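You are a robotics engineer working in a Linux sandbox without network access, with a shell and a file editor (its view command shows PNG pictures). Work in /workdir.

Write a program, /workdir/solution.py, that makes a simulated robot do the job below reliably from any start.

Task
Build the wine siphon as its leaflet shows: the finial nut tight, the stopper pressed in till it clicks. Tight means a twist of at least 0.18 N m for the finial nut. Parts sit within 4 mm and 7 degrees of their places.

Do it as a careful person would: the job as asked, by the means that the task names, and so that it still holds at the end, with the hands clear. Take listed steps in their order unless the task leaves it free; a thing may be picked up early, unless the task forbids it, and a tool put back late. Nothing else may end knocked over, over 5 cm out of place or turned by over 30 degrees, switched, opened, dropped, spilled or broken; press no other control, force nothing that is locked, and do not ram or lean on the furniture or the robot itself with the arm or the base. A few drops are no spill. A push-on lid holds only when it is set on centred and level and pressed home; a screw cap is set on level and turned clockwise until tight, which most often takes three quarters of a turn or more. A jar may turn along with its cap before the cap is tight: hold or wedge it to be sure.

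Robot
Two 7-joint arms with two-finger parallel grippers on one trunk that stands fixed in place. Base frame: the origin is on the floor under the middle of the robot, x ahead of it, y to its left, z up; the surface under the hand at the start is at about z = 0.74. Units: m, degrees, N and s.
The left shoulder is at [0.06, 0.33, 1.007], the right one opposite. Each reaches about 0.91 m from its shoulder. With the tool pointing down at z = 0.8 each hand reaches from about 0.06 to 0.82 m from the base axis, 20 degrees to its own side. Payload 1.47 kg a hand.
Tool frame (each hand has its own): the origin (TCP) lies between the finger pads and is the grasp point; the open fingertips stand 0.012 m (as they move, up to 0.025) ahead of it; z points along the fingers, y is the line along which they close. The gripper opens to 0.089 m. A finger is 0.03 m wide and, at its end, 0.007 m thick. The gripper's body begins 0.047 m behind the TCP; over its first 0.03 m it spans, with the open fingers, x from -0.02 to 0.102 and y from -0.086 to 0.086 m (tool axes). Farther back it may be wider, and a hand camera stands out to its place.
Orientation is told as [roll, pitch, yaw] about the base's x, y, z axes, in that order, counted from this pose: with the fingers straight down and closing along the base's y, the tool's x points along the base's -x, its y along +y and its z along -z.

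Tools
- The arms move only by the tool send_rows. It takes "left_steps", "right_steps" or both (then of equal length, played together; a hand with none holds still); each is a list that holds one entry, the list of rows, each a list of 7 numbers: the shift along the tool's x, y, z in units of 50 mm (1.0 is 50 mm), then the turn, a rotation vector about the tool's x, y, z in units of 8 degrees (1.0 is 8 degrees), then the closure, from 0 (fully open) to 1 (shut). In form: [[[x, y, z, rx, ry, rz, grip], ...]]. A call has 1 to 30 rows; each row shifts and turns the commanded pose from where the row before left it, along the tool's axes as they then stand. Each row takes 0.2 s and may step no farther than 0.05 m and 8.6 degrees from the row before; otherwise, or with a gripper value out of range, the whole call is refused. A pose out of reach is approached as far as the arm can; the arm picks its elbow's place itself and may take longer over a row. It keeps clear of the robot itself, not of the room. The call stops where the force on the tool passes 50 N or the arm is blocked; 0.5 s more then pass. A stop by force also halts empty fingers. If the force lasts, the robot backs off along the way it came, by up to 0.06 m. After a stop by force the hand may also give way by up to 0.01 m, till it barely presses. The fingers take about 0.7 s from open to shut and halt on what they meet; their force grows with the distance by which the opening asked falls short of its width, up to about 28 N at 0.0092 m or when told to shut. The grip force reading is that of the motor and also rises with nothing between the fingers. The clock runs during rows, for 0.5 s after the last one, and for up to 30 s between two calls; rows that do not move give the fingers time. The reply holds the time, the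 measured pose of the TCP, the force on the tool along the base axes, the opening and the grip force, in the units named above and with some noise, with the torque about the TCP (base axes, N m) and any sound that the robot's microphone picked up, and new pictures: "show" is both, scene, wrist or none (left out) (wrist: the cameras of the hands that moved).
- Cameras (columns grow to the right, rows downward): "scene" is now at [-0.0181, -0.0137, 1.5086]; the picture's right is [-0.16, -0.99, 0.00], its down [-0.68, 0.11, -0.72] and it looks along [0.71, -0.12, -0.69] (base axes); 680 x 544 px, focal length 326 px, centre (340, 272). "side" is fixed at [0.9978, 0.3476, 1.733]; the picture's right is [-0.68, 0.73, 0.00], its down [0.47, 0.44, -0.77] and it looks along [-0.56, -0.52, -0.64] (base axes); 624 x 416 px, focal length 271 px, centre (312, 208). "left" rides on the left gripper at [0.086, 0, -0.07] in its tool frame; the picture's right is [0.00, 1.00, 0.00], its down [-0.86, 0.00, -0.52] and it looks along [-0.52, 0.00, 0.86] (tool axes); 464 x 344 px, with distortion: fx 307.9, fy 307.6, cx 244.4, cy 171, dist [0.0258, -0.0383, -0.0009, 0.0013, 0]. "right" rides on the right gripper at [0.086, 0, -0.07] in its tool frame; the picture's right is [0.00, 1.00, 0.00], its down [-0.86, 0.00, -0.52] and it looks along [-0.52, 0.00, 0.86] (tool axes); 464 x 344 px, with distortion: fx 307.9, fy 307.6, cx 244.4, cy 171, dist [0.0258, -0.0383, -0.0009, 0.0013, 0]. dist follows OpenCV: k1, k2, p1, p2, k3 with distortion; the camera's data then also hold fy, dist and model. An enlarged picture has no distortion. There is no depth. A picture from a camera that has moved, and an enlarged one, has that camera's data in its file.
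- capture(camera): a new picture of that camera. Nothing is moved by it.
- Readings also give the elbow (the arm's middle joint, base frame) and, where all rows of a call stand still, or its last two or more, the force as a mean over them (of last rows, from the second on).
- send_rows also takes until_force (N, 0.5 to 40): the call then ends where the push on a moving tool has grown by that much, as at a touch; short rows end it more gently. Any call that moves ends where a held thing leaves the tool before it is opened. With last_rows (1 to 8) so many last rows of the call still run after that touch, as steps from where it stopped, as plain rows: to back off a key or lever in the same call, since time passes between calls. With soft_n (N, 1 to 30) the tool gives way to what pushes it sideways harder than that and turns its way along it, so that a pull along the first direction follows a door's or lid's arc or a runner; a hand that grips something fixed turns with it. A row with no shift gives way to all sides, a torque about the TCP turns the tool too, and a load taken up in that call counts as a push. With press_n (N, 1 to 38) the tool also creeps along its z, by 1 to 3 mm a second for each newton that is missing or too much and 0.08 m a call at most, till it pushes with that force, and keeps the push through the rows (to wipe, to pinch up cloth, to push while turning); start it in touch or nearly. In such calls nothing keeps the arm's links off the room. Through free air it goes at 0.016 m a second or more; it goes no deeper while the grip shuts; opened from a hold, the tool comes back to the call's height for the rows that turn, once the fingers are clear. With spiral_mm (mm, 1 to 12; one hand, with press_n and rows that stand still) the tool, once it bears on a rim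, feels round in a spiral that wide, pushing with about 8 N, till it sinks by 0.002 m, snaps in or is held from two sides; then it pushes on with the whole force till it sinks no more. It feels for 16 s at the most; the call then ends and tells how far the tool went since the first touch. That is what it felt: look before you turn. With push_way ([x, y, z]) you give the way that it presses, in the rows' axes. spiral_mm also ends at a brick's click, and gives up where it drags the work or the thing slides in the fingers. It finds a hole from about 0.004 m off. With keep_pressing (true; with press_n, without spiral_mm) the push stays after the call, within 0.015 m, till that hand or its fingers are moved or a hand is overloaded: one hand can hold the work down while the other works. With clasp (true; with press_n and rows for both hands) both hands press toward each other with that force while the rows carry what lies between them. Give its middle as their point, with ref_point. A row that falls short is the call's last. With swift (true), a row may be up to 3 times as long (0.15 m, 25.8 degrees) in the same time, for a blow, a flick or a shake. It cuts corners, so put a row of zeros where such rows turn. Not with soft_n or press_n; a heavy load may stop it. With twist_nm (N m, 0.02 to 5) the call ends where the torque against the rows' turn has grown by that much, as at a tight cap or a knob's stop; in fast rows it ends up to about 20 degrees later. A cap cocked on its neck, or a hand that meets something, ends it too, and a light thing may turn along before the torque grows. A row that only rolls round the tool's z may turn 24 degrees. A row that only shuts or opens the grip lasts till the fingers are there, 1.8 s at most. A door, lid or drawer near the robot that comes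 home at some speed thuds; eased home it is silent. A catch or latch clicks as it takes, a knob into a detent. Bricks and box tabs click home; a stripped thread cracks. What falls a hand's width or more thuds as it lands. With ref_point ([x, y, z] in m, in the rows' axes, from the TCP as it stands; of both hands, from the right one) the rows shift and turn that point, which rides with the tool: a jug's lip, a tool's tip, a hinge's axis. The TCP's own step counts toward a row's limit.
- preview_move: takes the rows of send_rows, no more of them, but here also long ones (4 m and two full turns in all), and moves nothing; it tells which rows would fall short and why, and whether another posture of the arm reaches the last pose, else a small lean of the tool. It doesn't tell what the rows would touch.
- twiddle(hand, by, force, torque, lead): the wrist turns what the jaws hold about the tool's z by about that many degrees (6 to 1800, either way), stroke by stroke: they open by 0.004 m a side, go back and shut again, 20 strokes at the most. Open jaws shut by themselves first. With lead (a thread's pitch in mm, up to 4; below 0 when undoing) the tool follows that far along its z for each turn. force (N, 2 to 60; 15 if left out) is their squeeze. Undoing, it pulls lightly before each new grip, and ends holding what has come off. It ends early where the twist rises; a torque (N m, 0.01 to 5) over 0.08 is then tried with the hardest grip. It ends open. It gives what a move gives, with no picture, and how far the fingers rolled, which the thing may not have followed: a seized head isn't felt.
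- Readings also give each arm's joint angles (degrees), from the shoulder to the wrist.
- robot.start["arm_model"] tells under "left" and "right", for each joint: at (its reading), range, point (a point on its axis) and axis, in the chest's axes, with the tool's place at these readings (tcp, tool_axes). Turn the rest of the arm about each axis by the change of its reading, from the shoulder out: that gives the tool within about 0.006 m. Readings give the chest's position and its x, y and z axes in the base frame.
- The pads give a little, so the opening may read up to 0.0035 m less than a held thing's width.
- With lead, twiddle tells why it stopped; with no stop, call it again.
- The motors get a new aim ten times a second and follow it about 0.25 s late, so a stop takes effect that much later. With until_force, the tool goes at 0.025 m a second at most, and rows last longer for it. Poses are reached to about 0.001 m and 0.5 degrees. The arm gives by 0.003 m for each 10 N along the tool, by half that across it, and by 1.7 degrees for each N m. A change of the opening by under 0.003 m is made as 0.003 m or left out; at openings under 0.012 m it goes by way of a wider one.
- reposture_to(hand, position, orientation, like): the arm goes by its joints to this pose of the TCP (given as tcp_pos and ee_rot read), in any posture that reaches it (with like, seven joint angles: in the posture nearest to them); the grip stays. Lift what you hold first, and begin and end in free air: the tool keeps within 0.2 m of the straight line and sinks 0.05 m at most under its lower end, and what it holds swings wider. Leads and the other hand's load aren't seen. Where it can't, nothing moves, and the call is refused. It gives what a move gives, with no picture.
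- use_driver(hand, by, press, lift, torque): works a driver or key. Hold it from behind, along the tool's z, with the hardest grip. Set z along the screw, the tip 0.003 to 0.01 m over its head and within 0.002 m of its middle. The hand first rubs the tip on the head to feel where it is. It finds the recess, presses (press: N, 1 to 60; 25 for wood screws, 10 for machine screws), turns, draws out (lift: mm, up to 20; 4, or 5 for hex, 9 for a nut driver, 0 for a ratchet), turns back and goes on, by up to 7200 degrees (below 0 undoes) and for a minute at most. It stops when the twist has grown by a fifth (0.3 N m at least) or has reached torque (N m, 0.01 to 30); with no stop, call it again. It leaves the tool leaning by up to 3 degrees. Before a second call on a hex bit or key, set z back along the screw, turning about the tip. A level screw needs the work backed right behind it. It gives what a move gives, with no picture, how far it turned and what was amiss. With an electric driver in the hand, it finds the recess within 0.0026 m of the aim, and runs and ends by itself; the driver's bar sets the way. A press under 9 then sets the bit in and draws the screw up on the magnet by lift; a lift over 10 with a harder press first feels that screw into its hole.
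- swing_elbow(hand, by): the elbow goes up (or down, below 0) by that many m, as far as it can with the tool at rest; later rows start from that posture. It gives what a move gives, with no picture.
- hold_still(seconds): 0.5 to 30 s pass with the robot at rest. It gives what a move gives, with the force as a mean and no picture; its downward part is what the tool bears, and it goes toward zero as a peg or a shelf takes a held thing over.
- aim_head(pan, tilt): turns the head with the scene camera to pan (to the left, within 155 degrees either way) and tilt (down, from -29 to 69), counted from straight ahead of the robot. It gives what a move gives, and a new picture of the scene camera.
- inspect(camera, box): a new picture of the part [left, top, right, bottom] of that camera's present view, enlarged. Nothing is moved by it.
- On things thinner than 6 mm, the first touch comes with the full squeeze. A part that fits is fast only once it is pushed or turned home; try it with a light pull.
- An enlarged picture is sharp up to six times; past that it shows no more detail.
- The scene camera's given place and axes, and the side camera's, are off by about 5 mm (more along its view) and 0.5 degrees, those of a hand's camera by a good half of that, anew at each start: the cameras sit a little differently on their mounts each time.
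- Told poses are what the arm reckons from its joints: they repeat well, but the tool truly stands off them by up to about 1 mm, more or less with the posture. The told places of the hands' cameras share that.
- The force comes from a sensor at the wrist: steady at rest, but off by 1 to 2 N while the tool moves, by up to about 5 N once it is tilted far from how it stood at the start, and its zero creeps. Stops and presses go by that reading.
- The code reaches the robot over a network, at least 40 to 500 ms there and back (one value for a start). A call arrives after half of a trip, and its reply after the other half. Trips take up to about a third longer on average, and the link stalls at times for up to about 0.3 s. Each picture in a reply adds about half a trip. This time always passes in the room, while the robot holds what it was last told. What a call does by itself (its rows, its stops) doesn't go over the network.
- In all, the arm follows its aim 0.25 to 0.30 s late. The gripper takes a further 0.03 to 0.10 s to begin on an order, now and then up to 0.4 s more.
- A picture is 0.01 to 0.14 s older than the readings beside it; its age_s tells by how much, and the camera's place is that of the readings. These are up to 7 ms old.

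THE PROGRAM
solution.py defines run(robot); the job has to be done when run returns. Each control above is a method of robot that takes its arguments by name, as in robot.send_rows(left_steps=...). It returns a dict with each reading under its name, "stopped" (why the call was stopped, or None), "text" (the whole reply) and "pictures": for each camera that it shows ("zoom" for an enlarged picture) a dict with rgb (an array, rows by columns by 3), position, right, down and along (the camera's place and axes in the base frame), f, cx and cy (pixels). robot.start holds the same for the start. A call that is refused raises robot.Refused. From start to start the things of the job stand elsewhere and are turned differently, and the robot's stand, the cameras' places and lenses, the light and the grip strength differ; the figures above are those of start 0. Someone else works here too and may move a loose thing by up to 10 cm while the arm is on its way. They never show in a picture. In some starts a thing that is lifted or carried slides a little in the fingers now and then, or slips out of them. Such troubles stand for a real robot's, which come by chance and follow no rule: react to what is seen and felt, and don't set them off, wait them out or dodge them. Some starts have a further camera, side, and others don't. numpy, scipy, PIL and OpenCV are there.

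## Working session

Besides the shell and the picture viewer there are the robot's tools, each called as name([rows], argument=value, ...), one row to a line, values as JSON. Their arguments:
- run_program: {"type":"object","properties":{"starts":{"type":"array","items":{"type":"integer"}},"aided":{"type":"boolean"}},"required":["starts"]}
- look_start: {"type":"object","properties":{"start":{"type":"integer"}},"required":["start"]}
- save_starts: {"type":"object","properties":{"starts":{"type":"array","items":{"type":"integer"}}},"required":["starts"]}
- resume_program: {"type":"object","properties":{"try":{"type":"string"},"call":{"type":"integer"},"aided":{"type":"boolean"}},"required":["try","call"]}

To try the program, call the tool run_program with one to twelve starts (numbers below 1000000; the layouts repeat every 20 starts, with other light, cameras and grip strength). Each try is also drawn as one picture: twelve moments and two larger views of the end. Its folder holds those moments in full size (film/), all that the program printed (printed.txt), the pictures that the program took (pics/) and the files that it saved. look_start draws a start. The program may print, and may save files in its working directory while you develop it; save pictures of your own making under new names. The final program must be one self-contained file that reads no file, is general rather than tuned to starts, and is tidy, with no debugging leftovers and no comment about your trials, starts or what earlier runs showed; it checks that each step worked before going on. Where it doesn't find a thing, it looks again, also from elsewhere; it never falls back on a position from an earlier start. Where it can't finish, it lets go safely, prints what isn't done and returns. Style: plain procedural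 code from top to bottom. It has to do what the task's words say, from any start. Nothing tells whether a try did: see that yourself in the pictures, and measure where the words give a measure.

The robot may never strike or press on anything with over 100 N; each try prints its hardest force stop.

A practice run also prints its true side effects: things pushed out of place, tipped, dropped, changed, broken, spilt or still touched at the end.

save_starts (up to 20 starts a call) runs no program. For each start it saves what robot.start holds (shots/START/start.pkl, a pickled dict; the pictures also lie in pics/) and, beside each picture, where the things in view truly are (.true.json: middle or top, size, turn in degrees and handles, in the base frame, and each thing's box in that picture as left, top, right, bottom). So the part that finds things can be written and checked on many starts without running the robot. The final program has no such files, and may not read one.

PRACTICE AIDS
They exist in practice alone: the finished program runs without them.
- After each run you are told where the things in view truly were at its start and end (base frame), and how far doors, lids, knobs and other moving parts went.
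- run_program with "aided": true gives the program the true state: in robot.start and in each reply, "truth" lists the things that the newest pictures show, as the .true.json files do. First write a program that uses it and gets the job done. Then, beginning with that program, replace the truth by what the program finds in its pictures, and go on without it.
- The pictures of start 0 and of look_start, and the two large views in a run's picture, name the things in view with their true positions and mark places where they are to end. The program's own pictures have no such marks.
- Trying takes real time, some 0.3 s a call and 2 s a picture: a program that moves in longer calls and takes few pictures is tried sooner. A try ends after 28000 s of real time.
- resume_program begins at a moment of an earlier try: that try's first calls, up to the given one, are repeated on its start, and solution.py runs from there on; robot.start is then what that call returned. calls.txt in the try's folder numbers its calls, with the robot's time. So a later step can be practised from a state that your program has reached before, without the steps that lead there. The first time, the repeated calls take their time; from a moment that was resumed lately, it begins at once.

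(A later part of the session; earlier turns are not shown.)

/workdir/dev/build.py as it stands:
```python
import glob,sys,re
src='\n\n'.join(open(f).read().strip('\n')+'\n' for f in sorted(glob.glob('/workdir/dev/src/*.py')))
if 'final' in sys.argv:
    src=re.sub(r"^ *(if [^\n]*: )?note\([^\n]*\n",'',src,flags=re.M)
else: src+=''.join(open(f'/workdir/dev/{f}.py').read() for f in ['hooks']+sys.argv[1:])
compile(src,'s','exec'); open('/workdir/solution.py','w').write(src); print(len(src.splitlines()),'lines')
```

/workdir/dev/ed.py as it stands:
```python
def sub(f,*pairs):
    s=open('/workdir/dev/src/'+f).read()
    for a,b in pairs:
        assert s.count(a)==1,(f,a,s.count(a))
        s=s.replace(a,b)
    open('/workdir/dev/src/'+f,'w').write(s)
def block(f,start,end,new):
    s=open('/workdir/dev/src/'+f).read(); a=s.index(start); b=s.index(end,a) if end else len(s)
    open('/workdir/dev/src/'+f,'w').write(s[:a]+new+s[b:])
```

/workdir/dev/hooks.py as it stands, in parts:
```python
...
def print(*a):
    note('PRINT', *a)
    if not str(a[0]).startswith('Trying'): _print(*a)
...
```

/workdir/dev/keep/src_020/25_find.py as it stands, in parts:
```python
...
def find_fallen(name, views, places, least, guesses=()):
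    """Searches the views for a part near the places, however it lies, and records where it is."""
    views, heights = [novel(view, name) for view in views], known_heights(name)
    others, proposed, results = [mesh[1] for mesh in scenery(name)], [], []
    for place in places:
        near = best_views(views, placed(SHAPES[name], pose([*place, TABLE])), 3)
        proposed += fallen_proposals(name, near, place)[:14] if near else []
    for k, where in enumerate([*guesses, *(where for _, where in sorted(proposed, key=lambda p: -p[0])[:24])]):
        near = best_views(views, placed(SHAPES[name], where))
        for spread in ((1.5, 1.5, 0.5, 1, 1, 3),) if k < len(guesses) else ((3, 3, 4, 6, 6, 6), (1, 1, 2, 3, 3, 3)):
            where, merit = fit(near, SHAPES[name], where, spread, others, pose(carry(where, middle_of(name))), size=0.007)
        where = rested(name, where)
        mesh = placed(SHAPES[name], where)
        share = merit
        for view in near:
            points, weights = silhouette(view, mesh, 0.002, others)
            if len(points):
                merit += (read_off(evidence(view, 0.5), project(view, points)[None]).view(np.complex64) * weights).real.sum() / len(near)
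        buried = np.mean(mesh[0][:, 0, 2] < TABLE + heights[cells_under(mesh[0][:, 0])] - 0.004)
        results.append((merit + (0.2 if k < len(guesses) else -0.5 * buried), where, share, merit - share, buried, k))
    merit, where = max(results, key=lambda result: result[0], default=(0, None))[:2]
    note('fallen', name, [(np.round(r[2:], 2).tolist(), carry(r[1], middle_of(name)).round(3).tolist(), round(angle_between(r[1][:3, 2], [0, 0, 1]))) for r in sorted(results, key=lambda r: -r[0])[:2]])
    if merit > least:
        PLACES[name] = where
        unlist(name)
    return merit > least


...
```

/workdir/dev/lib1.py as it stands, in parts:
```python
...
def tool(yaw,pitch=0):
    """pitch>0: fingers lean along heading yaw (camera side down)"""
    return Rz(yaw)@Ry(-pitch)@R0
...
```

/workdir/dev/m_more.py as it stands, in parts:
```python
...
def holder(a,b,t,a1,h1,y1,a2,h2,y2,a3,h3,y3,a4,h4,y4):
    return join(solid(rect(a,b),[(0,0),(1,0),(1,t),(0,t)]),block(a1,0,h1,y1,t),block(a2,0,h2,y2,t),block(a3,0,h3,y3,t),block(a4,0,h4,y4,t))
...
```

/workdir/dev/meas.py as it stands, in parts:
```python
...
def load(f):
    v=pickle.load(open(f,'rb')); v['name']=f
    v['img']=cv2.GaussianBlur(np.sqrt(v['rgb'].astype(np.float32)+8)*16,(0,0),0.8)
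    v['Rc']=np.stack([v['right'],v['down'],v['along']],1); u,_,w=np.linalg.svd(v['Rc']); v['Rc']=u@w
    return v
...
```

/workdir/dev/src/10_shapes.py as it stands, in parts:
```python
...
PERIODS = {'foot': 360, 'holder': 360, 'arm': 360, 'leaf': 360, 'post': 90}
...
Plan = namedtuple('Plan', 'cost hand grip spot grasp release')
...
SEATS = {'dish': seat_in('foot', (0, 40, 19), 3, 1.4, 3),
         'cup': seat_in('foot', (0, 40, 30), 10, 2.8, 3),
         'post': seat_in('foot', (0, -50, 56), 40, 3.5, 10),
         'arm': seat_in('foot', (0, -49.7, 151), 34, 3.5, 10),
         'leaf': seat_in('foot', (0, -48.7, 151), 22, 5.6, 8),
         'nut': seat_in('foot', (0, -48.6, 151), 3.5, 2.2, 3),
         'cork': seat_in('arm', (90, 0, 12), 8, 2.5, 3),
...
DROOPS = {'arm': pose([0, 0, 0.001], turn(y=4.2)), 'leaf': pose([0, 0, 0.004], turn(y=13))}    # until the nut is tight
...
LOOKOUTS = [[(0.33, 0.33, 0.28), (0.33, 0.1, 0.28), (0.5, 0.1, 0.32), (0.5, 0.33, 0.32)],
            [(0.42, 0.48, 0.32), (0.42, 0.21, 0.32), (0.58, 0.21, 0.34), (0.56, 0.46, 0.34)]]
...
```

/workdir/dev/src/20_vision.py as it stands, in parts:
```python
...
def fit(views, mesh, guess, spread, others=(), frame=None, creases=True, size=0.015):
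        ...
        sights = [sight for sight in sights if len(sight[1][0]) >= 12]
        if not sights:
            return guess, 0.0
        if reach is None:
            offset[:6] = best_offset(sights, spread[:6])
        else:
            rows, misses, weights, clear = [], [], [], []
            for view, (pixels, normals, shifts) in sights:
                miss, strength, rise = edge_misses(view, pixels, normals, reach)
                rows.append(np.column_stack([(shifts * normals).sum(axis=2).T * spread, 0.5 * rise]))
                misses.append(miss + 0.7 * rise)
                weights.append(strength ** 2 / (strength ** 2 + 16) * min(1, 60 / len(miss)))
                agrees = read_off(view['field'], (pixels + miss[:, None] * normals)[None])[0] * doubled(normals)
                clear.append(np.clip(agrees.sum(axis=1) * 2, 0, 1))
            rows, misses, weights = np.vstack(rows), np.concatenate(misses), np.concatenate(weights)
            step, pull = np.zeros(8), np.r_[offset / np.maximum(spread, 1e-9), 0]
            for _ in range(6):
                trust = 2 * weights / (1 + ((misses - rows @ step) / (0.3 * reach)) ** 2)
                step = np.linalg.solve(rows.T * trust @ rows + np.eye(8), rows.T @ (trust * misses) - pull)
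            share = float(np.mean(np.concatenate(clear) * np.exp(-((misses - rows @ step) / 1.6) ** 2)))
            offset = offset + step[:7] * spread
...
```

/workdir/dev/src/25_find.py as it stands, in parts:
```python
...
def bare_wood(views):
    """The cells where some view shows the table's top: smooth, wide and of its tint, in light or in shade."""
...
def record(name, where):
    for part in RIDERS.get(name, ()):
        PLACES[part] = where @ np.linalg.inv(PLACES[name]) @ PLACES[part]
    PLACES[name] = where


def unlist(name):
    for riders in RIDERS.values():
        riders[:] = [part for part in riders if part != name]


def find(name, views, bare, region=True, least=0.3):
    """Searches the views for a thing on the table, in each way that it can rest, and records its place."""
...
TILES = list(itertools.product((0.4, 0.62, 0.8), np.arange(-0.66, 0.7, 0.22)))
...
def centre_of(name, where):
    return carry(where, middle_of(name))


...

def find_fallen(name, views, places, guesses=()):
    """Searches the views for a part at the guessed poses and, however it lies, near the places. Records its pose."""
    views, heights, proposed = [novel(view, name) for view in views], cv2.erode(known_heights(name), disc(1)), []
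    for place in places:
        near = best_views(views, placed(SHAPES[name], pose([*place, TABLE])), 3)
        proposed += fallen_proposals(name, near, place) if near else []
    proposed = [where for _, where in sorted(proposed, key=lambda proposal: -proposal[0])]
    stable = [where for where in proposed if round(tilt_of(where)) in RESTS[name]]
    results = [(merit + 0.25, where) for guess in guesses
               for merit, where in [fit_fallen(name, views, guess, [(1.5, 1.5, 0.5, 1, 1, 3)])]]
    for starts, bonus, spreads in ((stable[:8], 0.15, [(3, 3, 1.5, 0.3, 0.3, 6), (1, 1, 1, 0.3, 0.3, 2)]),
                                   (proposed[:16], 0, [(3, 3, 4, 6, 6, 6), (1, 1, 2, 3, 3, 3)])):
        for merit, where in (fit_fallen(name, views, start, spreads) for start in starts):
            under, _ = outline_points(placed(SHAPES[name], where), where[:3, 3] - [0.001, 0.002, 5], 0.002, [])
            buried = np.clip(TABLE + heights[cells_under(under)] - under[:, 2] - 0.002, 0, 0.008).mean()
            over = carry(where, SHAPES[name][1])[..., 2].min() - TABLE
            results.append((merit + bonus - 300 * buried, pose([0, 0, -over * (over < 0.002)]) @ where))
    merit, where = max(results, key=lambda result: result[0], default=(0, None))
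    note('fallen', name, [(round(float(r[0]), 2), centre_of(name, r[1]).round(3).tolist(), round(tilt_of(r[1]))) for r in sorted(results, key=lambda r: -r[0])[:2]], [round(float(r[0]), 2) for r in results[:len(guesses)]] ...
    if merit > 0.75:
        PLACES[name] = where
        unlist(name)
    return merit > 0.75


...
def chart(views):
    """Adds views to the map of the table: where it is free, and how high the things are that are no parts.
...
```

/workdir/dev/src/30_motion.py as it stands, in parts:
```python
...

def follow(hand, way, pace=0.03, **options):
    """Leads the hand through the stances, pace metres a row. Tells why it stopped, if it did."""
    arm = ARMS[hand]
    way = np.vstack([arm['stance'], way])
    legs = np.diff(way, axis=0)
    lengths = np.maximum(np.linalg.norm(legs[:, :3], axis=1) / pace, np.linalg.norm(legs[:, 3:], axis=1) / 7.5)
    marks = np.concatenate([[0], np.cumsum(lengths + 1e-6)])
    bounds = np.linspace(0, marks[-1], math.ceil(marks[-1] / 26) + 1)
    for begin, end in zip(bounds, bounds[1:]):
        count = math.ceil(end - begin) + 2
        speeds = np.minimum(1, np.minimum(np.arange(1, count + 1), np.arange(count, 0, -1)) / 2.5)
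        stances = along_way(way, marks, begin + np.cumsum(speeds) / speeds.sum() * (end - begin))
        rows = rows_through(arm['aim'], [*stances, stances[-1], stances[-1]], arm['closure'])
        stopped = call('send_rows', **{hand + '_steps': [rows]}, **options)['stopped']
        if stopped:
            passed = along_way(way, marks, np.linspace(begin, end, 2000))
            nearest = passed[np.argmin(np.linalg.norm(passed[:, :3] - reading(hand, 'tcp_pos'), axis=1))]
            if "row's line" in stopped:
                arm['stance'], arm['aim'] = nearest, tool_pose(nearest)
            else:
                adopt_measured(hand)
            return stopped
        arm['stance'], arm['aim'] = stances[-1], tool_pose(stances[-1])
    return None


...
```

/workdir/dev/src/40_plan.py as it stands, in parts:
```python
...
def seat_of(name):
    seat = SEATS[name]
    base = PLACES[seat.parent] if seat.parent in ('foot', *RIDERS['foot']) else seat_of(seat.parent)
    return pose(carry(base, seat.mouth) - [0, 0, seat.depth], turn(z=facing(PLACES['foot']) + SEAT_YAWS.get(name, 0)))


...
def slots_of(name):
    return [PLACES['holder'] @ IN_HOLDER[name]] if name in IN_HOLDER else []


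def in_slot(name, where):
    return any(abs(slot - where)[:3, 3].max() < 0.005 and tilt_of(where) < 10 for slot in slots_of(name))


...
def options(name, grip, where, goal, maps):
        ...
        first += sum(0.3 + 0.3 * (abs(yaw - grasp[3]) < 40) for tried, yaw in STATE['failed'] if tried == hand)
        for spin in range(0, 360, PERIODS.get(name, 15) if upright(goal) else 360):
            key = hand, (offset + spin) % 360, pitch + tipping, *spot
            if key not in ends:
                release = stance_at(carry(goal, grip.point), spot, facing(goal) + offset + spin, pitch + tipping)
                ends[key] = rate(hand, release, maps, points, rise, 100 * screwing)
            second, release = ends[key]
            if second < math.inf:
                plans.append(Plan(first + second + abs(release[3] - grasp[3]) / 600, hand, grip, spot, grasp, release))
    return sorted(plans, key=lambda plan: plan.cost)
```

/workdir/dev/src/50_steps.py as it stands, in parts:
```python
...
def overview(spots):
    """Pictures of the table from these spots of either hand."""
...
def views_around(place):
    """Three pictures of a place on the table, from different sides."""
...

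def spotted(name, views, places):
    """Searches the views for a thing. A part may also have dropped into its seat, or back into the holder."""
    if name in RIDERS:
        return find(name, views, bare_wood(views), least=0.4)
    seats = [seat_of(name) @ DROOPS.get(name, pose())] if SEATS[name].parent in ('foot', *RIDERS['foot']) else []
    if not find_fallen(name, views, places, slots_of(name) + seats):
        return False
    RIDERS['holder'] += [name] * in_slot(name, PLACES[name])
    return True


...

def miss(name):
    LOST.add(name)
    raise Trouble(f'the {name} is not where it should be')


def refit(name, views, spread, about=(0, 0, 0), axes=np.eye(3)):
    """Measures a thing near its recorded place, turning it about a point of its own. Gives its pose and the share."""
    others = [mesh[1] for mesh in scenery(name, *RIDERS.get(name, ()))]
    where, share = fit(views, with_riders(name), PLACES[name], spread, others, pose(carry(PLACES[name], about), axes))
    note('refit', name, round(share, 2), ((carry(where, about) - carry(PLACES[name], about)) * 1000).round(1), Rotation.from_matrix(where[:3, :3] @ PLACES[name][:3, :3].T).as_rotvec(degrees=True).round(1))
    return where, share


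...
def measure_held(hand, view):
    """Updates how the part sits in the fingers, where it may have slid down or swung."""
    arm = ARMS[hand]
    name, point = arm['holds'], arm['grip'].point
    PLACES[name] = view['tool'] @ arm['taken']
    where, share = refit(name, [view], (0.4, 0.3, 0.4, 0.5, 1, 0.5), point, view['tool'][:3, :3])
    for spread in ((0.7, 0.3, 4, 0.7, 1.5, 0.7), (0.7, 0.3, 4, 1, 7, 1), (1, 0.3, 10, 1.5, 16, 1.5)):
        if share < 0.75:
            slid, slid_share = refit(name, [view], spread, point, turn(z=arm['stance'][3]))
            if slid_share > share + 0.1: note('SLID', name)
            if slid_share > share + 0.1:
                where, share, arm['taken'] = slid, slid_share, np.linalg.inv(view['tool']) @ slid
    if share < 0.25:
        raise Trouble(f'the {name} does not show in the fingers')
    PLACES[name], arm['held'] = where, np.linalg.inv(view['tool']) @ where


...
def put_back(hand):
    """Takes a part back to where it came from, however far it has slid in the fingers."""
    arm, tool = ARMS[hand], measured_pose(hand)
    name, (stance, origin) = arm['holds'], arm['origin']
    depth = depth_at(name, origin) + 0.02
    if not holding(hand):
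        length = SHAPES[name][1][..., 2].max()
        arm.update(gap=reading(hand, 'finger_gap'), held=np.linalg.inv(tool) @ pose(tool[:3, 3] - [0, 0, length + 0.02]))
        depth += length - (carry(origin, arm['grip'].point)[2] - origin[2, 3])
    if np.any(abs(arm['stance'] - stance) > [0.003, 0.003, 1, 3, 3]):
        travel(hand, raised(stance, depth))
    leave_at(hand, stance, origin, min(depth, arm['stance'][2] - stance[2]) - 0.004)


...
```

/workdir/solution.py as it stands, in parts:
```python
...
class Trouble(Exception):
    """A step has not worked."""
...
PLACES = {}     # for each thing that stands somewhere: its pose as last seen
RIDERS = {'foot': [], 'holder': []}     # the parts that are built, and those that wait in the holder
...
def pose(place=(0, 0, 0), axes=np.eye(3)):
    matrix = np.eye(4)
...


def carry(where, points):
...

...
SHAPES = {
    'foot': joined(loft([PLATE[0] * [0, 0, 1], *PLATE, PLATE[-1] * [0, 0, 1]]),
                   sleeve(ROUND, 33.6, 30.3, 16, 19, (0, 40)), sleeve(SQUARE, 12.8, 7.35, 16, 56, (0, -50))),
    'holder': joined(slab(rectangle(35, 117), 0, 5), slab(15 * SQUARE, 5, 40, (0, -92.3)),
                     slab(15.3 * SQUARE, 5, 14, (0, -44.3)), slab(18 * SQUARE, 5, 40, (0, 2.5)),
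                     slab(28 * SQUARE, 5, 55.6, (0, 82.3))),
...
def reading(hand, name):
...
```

```bash
cd /workdir/dev && cat > t_held2.py <<'E'
import pickle,numpy as np
np.set_printoptions(suppress=True,precision=1,linewidth=200)
R=pickle.load(open('/tmp/held.pkl','rb'))
def pick(res,order,gain,thr=0.75,pen=0,free=0.8):
    k=0; share=res[0,0]-pen*max(0,res[0,5]-free)
    for j in order:
        if share<thr and res[j,0]>share+gain: k=j; share=res[j,0]
    return np.r_[res[k,:5],k]
for name in ['dish','cup','post','arm','leaf','nut','cork','flask','tube','stopper']:
    S=[r for r in R if r[2]==name]; print(name,len(S),'narrow shift pct',np.percentile([r[3][0,5] for r in S],[50,75,90,100]))
    for lab,f in (('now',lambda r:pick(r[3],(3,4,5),0.1)),('pen.1/.8',lambda r:pick(r[3],(3,4,5),0.1,pen=0.1)),('pen.1/0',lambda r:pick(r[3],(3,4,5),0.1,pen=0.1,free=0)),('pen.2/.8',lambda r:pick(r[3],(3,4,5),0.1,pen=0.2)),('g3 first',lambda r:pick(r[3][3:],(1,2),0.1))):
        E=np.array([f(r) for r in S]); k=E[:,5]; E=E[:,1:5]; print(f'   {lab:10s} mean',E.mean(0),'sd',E.std(0),'max',abs(E).max(0),'xy95',np.percentile(np.hypot(E[:,0],E[:,1]),95).round(1),'z95',np.percentile(abs(E[:,2]),95).round(1),'slid',int((k>0).sum()))
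E
python3 t_held2.py
```

```text
dish 72 narrow shift pct [0.3 0.5 0.7 1.1]
   now        mean [0.2 0.2 0.2 0.2] sd [0.7 0.5 0.4 0.2] max [2.  1.6 0.9 0.7] xy95 1.7 z95 0.7 slid 1
   pen.1/.8   mean [0.2 0.2 0.2 0.2] sd [0.7 0.5 0.4 0.2] max [2.  1.6 0.9 0.7] xy95 1.7 z95 0.7 slid 1
   pen.1/0    mean [0.2 0.2 0.2 0.2] sd [0.7 0.5 0.4 0.2] max [2.  1.6 0.9 0.7] xy95 1.7 z95 0.7 slid 2
   pen.2/.8   mean [0.2 0.2 0.2 0.2] sd [0.7 0.5 0.4 0.2] max [2.  1.6 0.9 0.7] xy95 1.7 z95 0.7 slid 1
   g3 first   mean [0.1 0.2 0.3 0.2] sd [0.7 0.5 0.5 0.2] max [2.1 1.6 1.4 0.7] xy95 1.5 z95 1.0 slid 0
cup 73 narrow shift pct [0.4 0.7 1.  1.6]
   now        mean [0.9 0.1 0.1 0.1] sd [0.7 0.4 0.7 0.6] max [2.6 1.3 2.  1.7] xy95 2.1 z95 1.6 slid 6
   pen.1/.8   mean [0.9 0.1 0.1 0.1] sd [0.7 0.4 0.7 0.6] max [2.6 1.3 2.  1.7] xy95 2.1 z95 1.6 slid 6
   pen.1/0    mean [0.9 0.1 0.1 0.1] sd [0.7 0.4 0.7 0.6] max [2.6 1.3 2.  1.8] xy95 2.1 z95 1.7 slid 12
   pen.2/.8   mean [0.9 0.1 0.1 0.1] sd [0.7 0.4 0.7 0.6] max [2.6 1.3 2.  1.7] xy95 2.1 z95 1.6 slid 8
   g3 first   mean [0.8 0.1 0.1 0.1] sd [0.8 0.4 0.7 0.6] max [3.1 1.4 2.  1.8] xy95 2.1 z95 1.7 slid 0
post 66 narrow shift pct [0.5 0.7 0.9 1.1]
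   now        mean [ 1.2 -0.1  0.9  0.1] sd [2.4 0.7 4.7 0.8] max [19.3  1.9 38.8  5.8] xy95 3.5 z95 1.2 slid 2
   pen.1/.8   mean [ 1.2 -0.1  0.9  0.1] sd [2.4 0.7 4.7 0.8] max [19.3  1.9 38.8  5.8] xy95 3.5 z95 1.2 slid 2
   pen.1/0    mean [ 1.2 -0.1  0.9  0.1] sd [2.4 0.7 4.7 0.8] max [19.3  1.9 38.8  5.8] xy95 3.5 z95 1.3 slid 7
   pen.2/.8   mean [ 1.2 -0.1  0.9  0.1] sd [2.4 0.7 4.7 0.8] max [19.3  1.9 38.8  5.8] xy95 3.5 z95 1.2 slid 3
   g3 first   mean [ 1.1 -0.1  1.1  0.1] sd [2.4 0.7 4.7 0.8] max [19.3  1.8 38.8  5.8] xy95 3.6 z95 2.2 slid 1
arm 68 narrow shift pct [0.4 0.5 0.7 1. ]
   now        mean [ 0.1  0.1  0.4 -0. ] sd [0.6 0.5 0.6 0.8] max [1.8 1.3 2.6 4.1] xy95 1.3 z95 1.4 slid 5
   pen.1/.8   mean [ 0.1  0.1  0.4 -0. ] sd [0.6 0.5 0.6 0.8] max [1.8 1.3 2.6 4.1] xy95 1.3 z95 1.4 slid 5
   pen.1/0    mean [ 0.1  0.1  0.4 -0. ] sd [0.6 0.5 0.6 0.8] max [1.8 1.3 2.6 4.1] xy95 1.3 z95 1.4 slid 6
   pen.2/.8   mean [ 0.1  0.1  0.4 -0. ] sd [0.6 0.5 0.6 0.8] max [1.8 1.3 2.6 4.1] xy95 1.3 z95 1.4 slid 5
   g3 first   mean [ 0.   0.1  0.4 -0. ] sd [0.6 0.5 0.5 0.9] max [1.5 1.3 1.6 4.1] xy95 1.2 z95 1.3 slid 4
leaf 68 narrow shift pct [0.6 0.8 0.9 1.3]
   now        mean [  0.3   0.2   0.5 -15.3] sd [ 0.9  0.7  0.6 48. ] max [  2.5   1.8   2.3 169.9] xy95 2.4 z95 2.0 slid 2
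   pen.1/.8   mean [  0.3   0.2   0.5 -15.3] sd [ 0.9  0.7  0.6 48. ] max [  2.5   1.8   2.3 169.9] xy95 2.4 z95 2.0 slid 2
   pen.1/0    mean [  0.2   0.2   0.6 -15.3] sd [ 1.   0.7  0.7 48. ] max [  2.5   1.8   2.3 169.9] xy95 2.4 z95 2.0 slid 8
   pen.2/.8   mean [  0.3   0.2   0.5 -15.3] sd [ 0.9  0.7  0.6 48. ] max [  2.5   1.8   2.3 169.9] xy95 2.4 z95 2.0 slid 2
   g3 first   mean [  0.1   0.2   0.6 -15.2] sd [ 1.   0.7  0.8 48. ] max [  2.7   1.8   2.2 169.9] xy95 2.5 z95 1.8 slid 0
nut 139 narrow shift pct [0.7 1.  1.6 2.2]
   now        mean [ 0.1 -0.1  0.3  0.4] sd [0.9 0.5 0.8 1.8] max [ 2.5  1.3  3.6 11.2] xy95 2.0 z95 1.8 slid 8
   pen.1/.8   mean [ 0.1 -0.1  0.2  0.5] sd [0.8 0.5 0.9 2. ] max [ 2.2  1.3  3.6 11.2] xy95 1.8 z95 2.0 slid 19
   pen.1/0    mean [ 0.1 -0.1  0.1  0.4] sd [0.8 0.5 0.9 1.7] max [ 2.2  1.3  3.6 11.2] xy95 1.7 z95 2.1 slid 43
   pen.2/.8   mean [ 0.1 -0.1  0.1  0.4] sd [0.8 0.5 0.9 1.9] max [ 2.2  1.3  3.6 11.2] xy95 1.8 z95 2.0 slid 30
   g3 first   mean [ 0.1 -0.1  0.1  0.3] sd [0.7 0.5 1.  1.5] max [ 2.   1.3  3.6 11.2] xy95 1.6 z95 2.0 slid 4
cork 81 narrow shift pct [0.5 0.7 0.8 1.1]
   now        mean [ 0.6 -0.1  0.   0. ] sd [0.7 0.5 0.4 0.4] max [2.2 1.3 1.  0.8] xy95 1.9 z95 0.6 slid 0
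   pen.1/.8   mean [ 0.6 -0.1  0.   0. ] sd [0.7 0.5 0.4 0.4] max [2.2 1.3 1.  0.8] xy95 1.9 z95 0.6 slid 0
   pen.1/0    mean [ 0.6 -0.1  0.   0. ] sd [0.7 0.5 0.4 0.4] max [2.2 1.3 1.  0.8] xy95 1.9 z95 0.6 slid 0
   pen.2/.8   mean [ 0.6 -0.1  0.   0. ] sd [0.7 0.5 0.4 0.4] max [2.2 1.3 1.  0.8] xy95 1.9 z95 0.6 slid 0
   g3 first   mean [ 0.3 -0.1  0.4  0.1] sd [0.7 0.5 0.5 0.4] max [1.7 1.3 1.9 0.8] xy95 1.5 z95 1.1 slid 0
flask 79 narrow shift pct [0.4 0.6 0.7 1.2]
   now        mean [ 0.4  0.1 -0.1  0.1] sd [0.8 0.6 0.4 0.4] max [2.9 1.7 1.3 1.6] xy95 2.0 z95 0.8 slid 2
   pen.1/.8   mean [ 0.4  0.1 -0.1  0.1] sd [0.8 0.6 0.4 0.4] max [2.9 1.7 1.3 1.6] xy95 2.0 z95 0.8 slid 2
   pen.1/0    mean [ 0.4  0.1 -0.1  0.1] sd [0.8 0.6 0.4 0.4] max [2.9 1.7 1.3 1.6] xy95 2.0 z95 0.8 slid 4
   pen.2/.8   mean [ 0.4  0.1 -0.1  0.1] sd [0.8 0.6 0.4 0.4] max [2.9 1.7 1.3 1.6] xy95 2.0 z95 0.8 slid 2
   g3 first   mean [ 0.4  0.1 -0.1  0.1] sd [0.9 0.6 0.7 0.4] max [2.8 1.5 4.6 1.7] xy95 2.3 z95 1.0 slid 1
tube 78 narrow shift pct [0.3 0.5 0.6 1. ]
   now        mean [0.3 0.1 0.2 0. ] sd [0.8 0.5 0.5 0.4] max [2.6 1.5 2.4 0.8] xy95 1.5 z95 0.9 slid 0
   pen.1/.8   mean [0.3 0.1 0.2 0. ] sd [0.8 0.5 0.5 0.4] max [2.6 1.5 2.4 0.8] xy95 1.5 z95 0.9 slid 0
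   pen.1/0    mean [0.3 0.1 0.2 0. ] sd [0.8 0.5 0.5 0.4] max [2.6 1.5 2.4 0.8] xy95 1.5 z95 0.9 slid 1
   pen.2/.8   mean [0.3 0.1 0.2 0. ] sd [0.8 0.5 0.5 0.4] max [2.6 1.5 2.4 0.8] xy95 1.5 z95 0.9 slid 0
   g3 first   mean [0.4 0.  0.1 0.1] sd [0.9 0.5 0.5 0.4] max [2.9 1.5 1.6 1. ] xy95 1.8 z95 1.0 slid 0
stopper 66 narrow shift pct [0.5 0.8 0.9 2.3]
   now        mean [ 0.3 -0.1 -0.   0. ] sd [0.6 0.5 0.6 0.6] max [1.7 1.2 2.2 1.7] xy95 1.6 z95 1.1 slid 2
   pen.1/.8   mean [ 0.3 -0.1 -0.   0. ] sd [0.6 0.5 0.6 0.6] max [1.7 1.2 2.2 1.7] xy95 1.6 z95 1.1 slid 2
   pen.1/0    mean [ 0.3 -0.1 -0.2  0.1] sd [0.6 0.5 0.7 0.7] max [1.7 1.2 3.  2.6] xy95 1.6 z95 1.1 slid 8
   pen.2/.8   mean [ 0.3 -0.1 -0.1  0. ] sd [0.6 0.5 0.6 0.6] max [1.7 1.2 1.8 1.7] xy95 1.6 z95 1.1 slid 3
   g3 first   mean [ 0.5 -0.1 -0.8  0.6] sd [0.8 0.5 1.6 2.5] max [ 3.7  1.2  8.2 20. ] xy95 1.9 z95 4.9 slid 2
```

```bash
cd /workdir/dev && python3 - <<'E'
import pickle,numpy as np
np.set_printoptions(suppress=True,precision=2,linewidth=200)
R=pickle.load(open('/tmp/held.pkl','rb'))
for r in R:
    if r[2]=='leaf' and abs(r[3][0,4])>20: print(r[0],r[1],r[3][0],r[4])
E
grep -E "true err leaf" ../runs/024*/log.txt | awk '{print $1,$NF}' | sed 's/:.* / /' | sort | uniq -c | awk '$3>30'
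```

```text
021_start122 067 [   0.57    2.28   -0.53    2.24 -168.53    0.69] [   2.69   -0.      2.57 -168.88]
021_start122 068 [   0.55    2.48    0.04    2.07 -169.92    0.92] [   3.22    0.49    2.61 -169.56]
021_start122 069 [   0.56    2.34   -0.79    1.74 -169.75    0.73] [   2.91   -0.38    2.21 -169.53]
021_start122 070 [   0.55    2.48   -0.57    2.31 -169.75    0.85] [   3.11    0.02    2.81 -169.53]
021_start122 071 [   0.56    2.28   -0.27    2.12 -169.77    0.83] [   2.92    0.22    2.61 -169.53]
021_start122 072 [   0.55    2.25   -0.26    1.72 -169.64    0.84] [   2.82    0.38    2.21 -169.48]
```

```bash
cd /workdir/dev && python3 - <<'E'
from ed import *
sub('10_shapes.py',("(0, -48.6, 151), 3.5, 2.2, 3)","(0, -48.6, 151), 3.5, 2.8, 3)"))
sub('50_steps.py',("""    where, share = refit(name, [view], (0.4, 0.3, 0.4, 0.5, 1, 0.5), point, view['tool'][:3, :3])
""","""    where, share = refit(name, [view], (0.4, 0.3, 0.4, 0.5, 1, 0.5), point, view['tool'][:3, :3])
    share -= 100 * max(0, np.linalg.norm(carry(where, point) - carry(PLACES[name], point)) - 0.0008)
"""))
sub('40_plan.py',("""                plans.append(Plan(first + second + abs(release[3] - grasp[3]) / 600, hand, grip, spot, grasp, release))
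""","""                cost = first + second + abs(release[3] - grasp[3]) / 600 + 0.6 * (name in PERIODS and spin > 0)
                plans.append(Plan(cost, hand, grip, spot, grasp, release))
"""))
sub('25_find.py',("def find_fallen(name, views, places, guesses=()):","def find_fallen(name, views, places, guesses, least):"),
 ("""    if merit > 0.75:
        PLACES[name] = where
        unlist(name)
    return merit > 0.75""","""    if merit > least:
        PLACES[name] = where
        unlist(name)
    return merit > least"""))
block('50_steps.py','def spotted(','def miss(','''def spotted(name, views, places, least):
    """Searches the views for a thing. A part may also have dropped into its seat, or back into the holder."""
    if name in RIDERS:
        return find(name, views, bare_wood(views), least=0.4)
    seats = [seat_of(name) @ DROOPS.get(name, pose())] if SEATS[name].parent in ('foot', *RIDERS['foot']) else []
    if not find_fallen(name, views, places, slots_of(name) + seats, least):
        return False
    RIDERS['holder'] += [name] * in_slot(name, PLACES[name])
    return True


def search(name):
    """Finds a lost thing: around its last place, or else around the likeliest one on the whole table."""
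    last = PLACES[name]
    for spots, least in ((None, 0.75), (LOOKOUTS[0], 0.75), (None, 0.6), (LOOKOUTS[1], 0.6)):
        record(name, last)
        if spots and not spotted(name, overview(spots), TILES, least):
            continue
        for _ in range(3):
            place = centre_of(name, PLACES[name])[:2]
            views = views_around(place)
            if not spotted(name, views, [place], least):
                break
            if np.linalg.norm(centre_of(name, PLACES[name])[:2] - place) < 0.045:
                chart(views)
                return
    raise Trouble(f'the {name} is not to be seen')


''')
E
python3 build.py final; awk 'length>120{print FILENAME": "FNR": "length}' ../solution.py; python3 -m pyflakes ../solution.py 2>&1 | head; grep -n "find_fallen(" *.py | head
```

```text
1787 lines
../solution.py: 1512: 121
python3.13: No module named pyflakes
t_fall.py:12:    found=find_fallen(name,views,[place],[P[name]]*(name in IN_HOLDER)); e=(mid(name,PLACES[name])-t['centre'])*1000; tl=angle_between(PLACES[name][:3,2],[0,0,1])
```

```bash
cd /workdir/dev && python3 - <<'E'
from ed import *
sub('50_steps.py',("""        length = SHAPES[name][1][..., 2].max()
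        arm.update(gap=reading(hand, 'finger_gap'), held=np.linalg.inv(tool) @ pose(tool[:3, 3] - [0, 0, length + 0.02]))
""","""        length = SHAPES[name][1][..., 2].max()
        hanging = pose(tool[:3, 3] - [0, 0, length + 0.02])
        arm.update(gap=reading(hand, 'finger_gap'), held=np.linalg.inv(tool) @ hanging)
"""))
E
sed -i 's/\[P\[name\]\]\*(name in IN_HOLDER))/[P[name]]*(name in IN_HOLDER),0.75)/' t_fall.py
python3 build.py final; awk 'length>120{print FILENAME": "FNR": "length}' ../solution.py
cat > lint.py <<'E'
import ast,collections,builtins
src=open('/workdir/solution.py').read(); t=ast.parse(src)
loads=collections.Counter(n.id for n in ast.walk(t) if isinstance(n,ast.Name) and isinstance(n.ctx,ast.Load))
top=set()
for n in t.body:
    if isinstance(n,(ast.FunctionDef,ast.ClassDef)): top.add(n.name)
    elif isinstance(n,ast.Assign):
        for x in ast.walk(n.targets[0]):
            if isinstance(x,ast.Name): top.add(x.id)
    elif isinstance(n,(ast.Import,ast.ImportFrom)):
        for a in n.names: top.add(a.asname or a.name)
print('unused top',[n for n in top if not loads[n]])
for f in t.body:
    if isinstance(f,ast.FunctionDef):
        st={n.id for n in ast.walk(f) if isinstance(n,ast.Name) and isinstance(n.ctx,ast.Store)}|{n.arg for n in ast.walk(f) if isinstance(n,ast.arg)}|{n.name for n in ast.walk(f) if isinstance(n,(ast.FunctionDef,ast.ExceptHandler)) and n is not f and n.name}
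        ld={n.id for n in ast.walk(f) if isinstance(n,ast.Name) and isinstance(n.ctx,ast.Load)}
        if st-ld-{'_'}: print('unused in',f.name,st-ld-{'_'})
        if ld-st-top-set(dir(builtins)): print('undefined in',f.name,ld-st-top-set(dir(builtins)))
        if st&top: print('shadows in',f.name,st&top)
E
python3 lint.py; cp ../solution.py keep/final_025.py; cp -r src keep/src_025
```

```text
1788 lines
unused top ['run']
shadows in fit {'miss'}
shadows in follow {'options'}
```

```bash
cd /workdir/dev && python3 - <<'E'
from ed import *
sub('20_vision.py',("miss, strength, rise = edge_misses","off, strength, rise = edge_misses"),("misses.append(miss + 0.7 * rise)","misses.append(off + 0.7 * rise)"),("min(1, 60 / len(miss))","min(1, 60 / len(off))"),("(pixels + miss[:, None] * normals)","(pixels + off[:, None] * normals)"))
sub('30_motion.py',("pace=0.03, **options)","pace=0.03, **limits)"),("[rows]}, **options)","[rows]}, **limits)"))
E
python3 build.py final; python3 lint.py; cp ../solution.py keep/final_025.py; rm -r keep/src_025; cp -r src keep/src_025
```

```text
1788 lines
unused top ['run']
```

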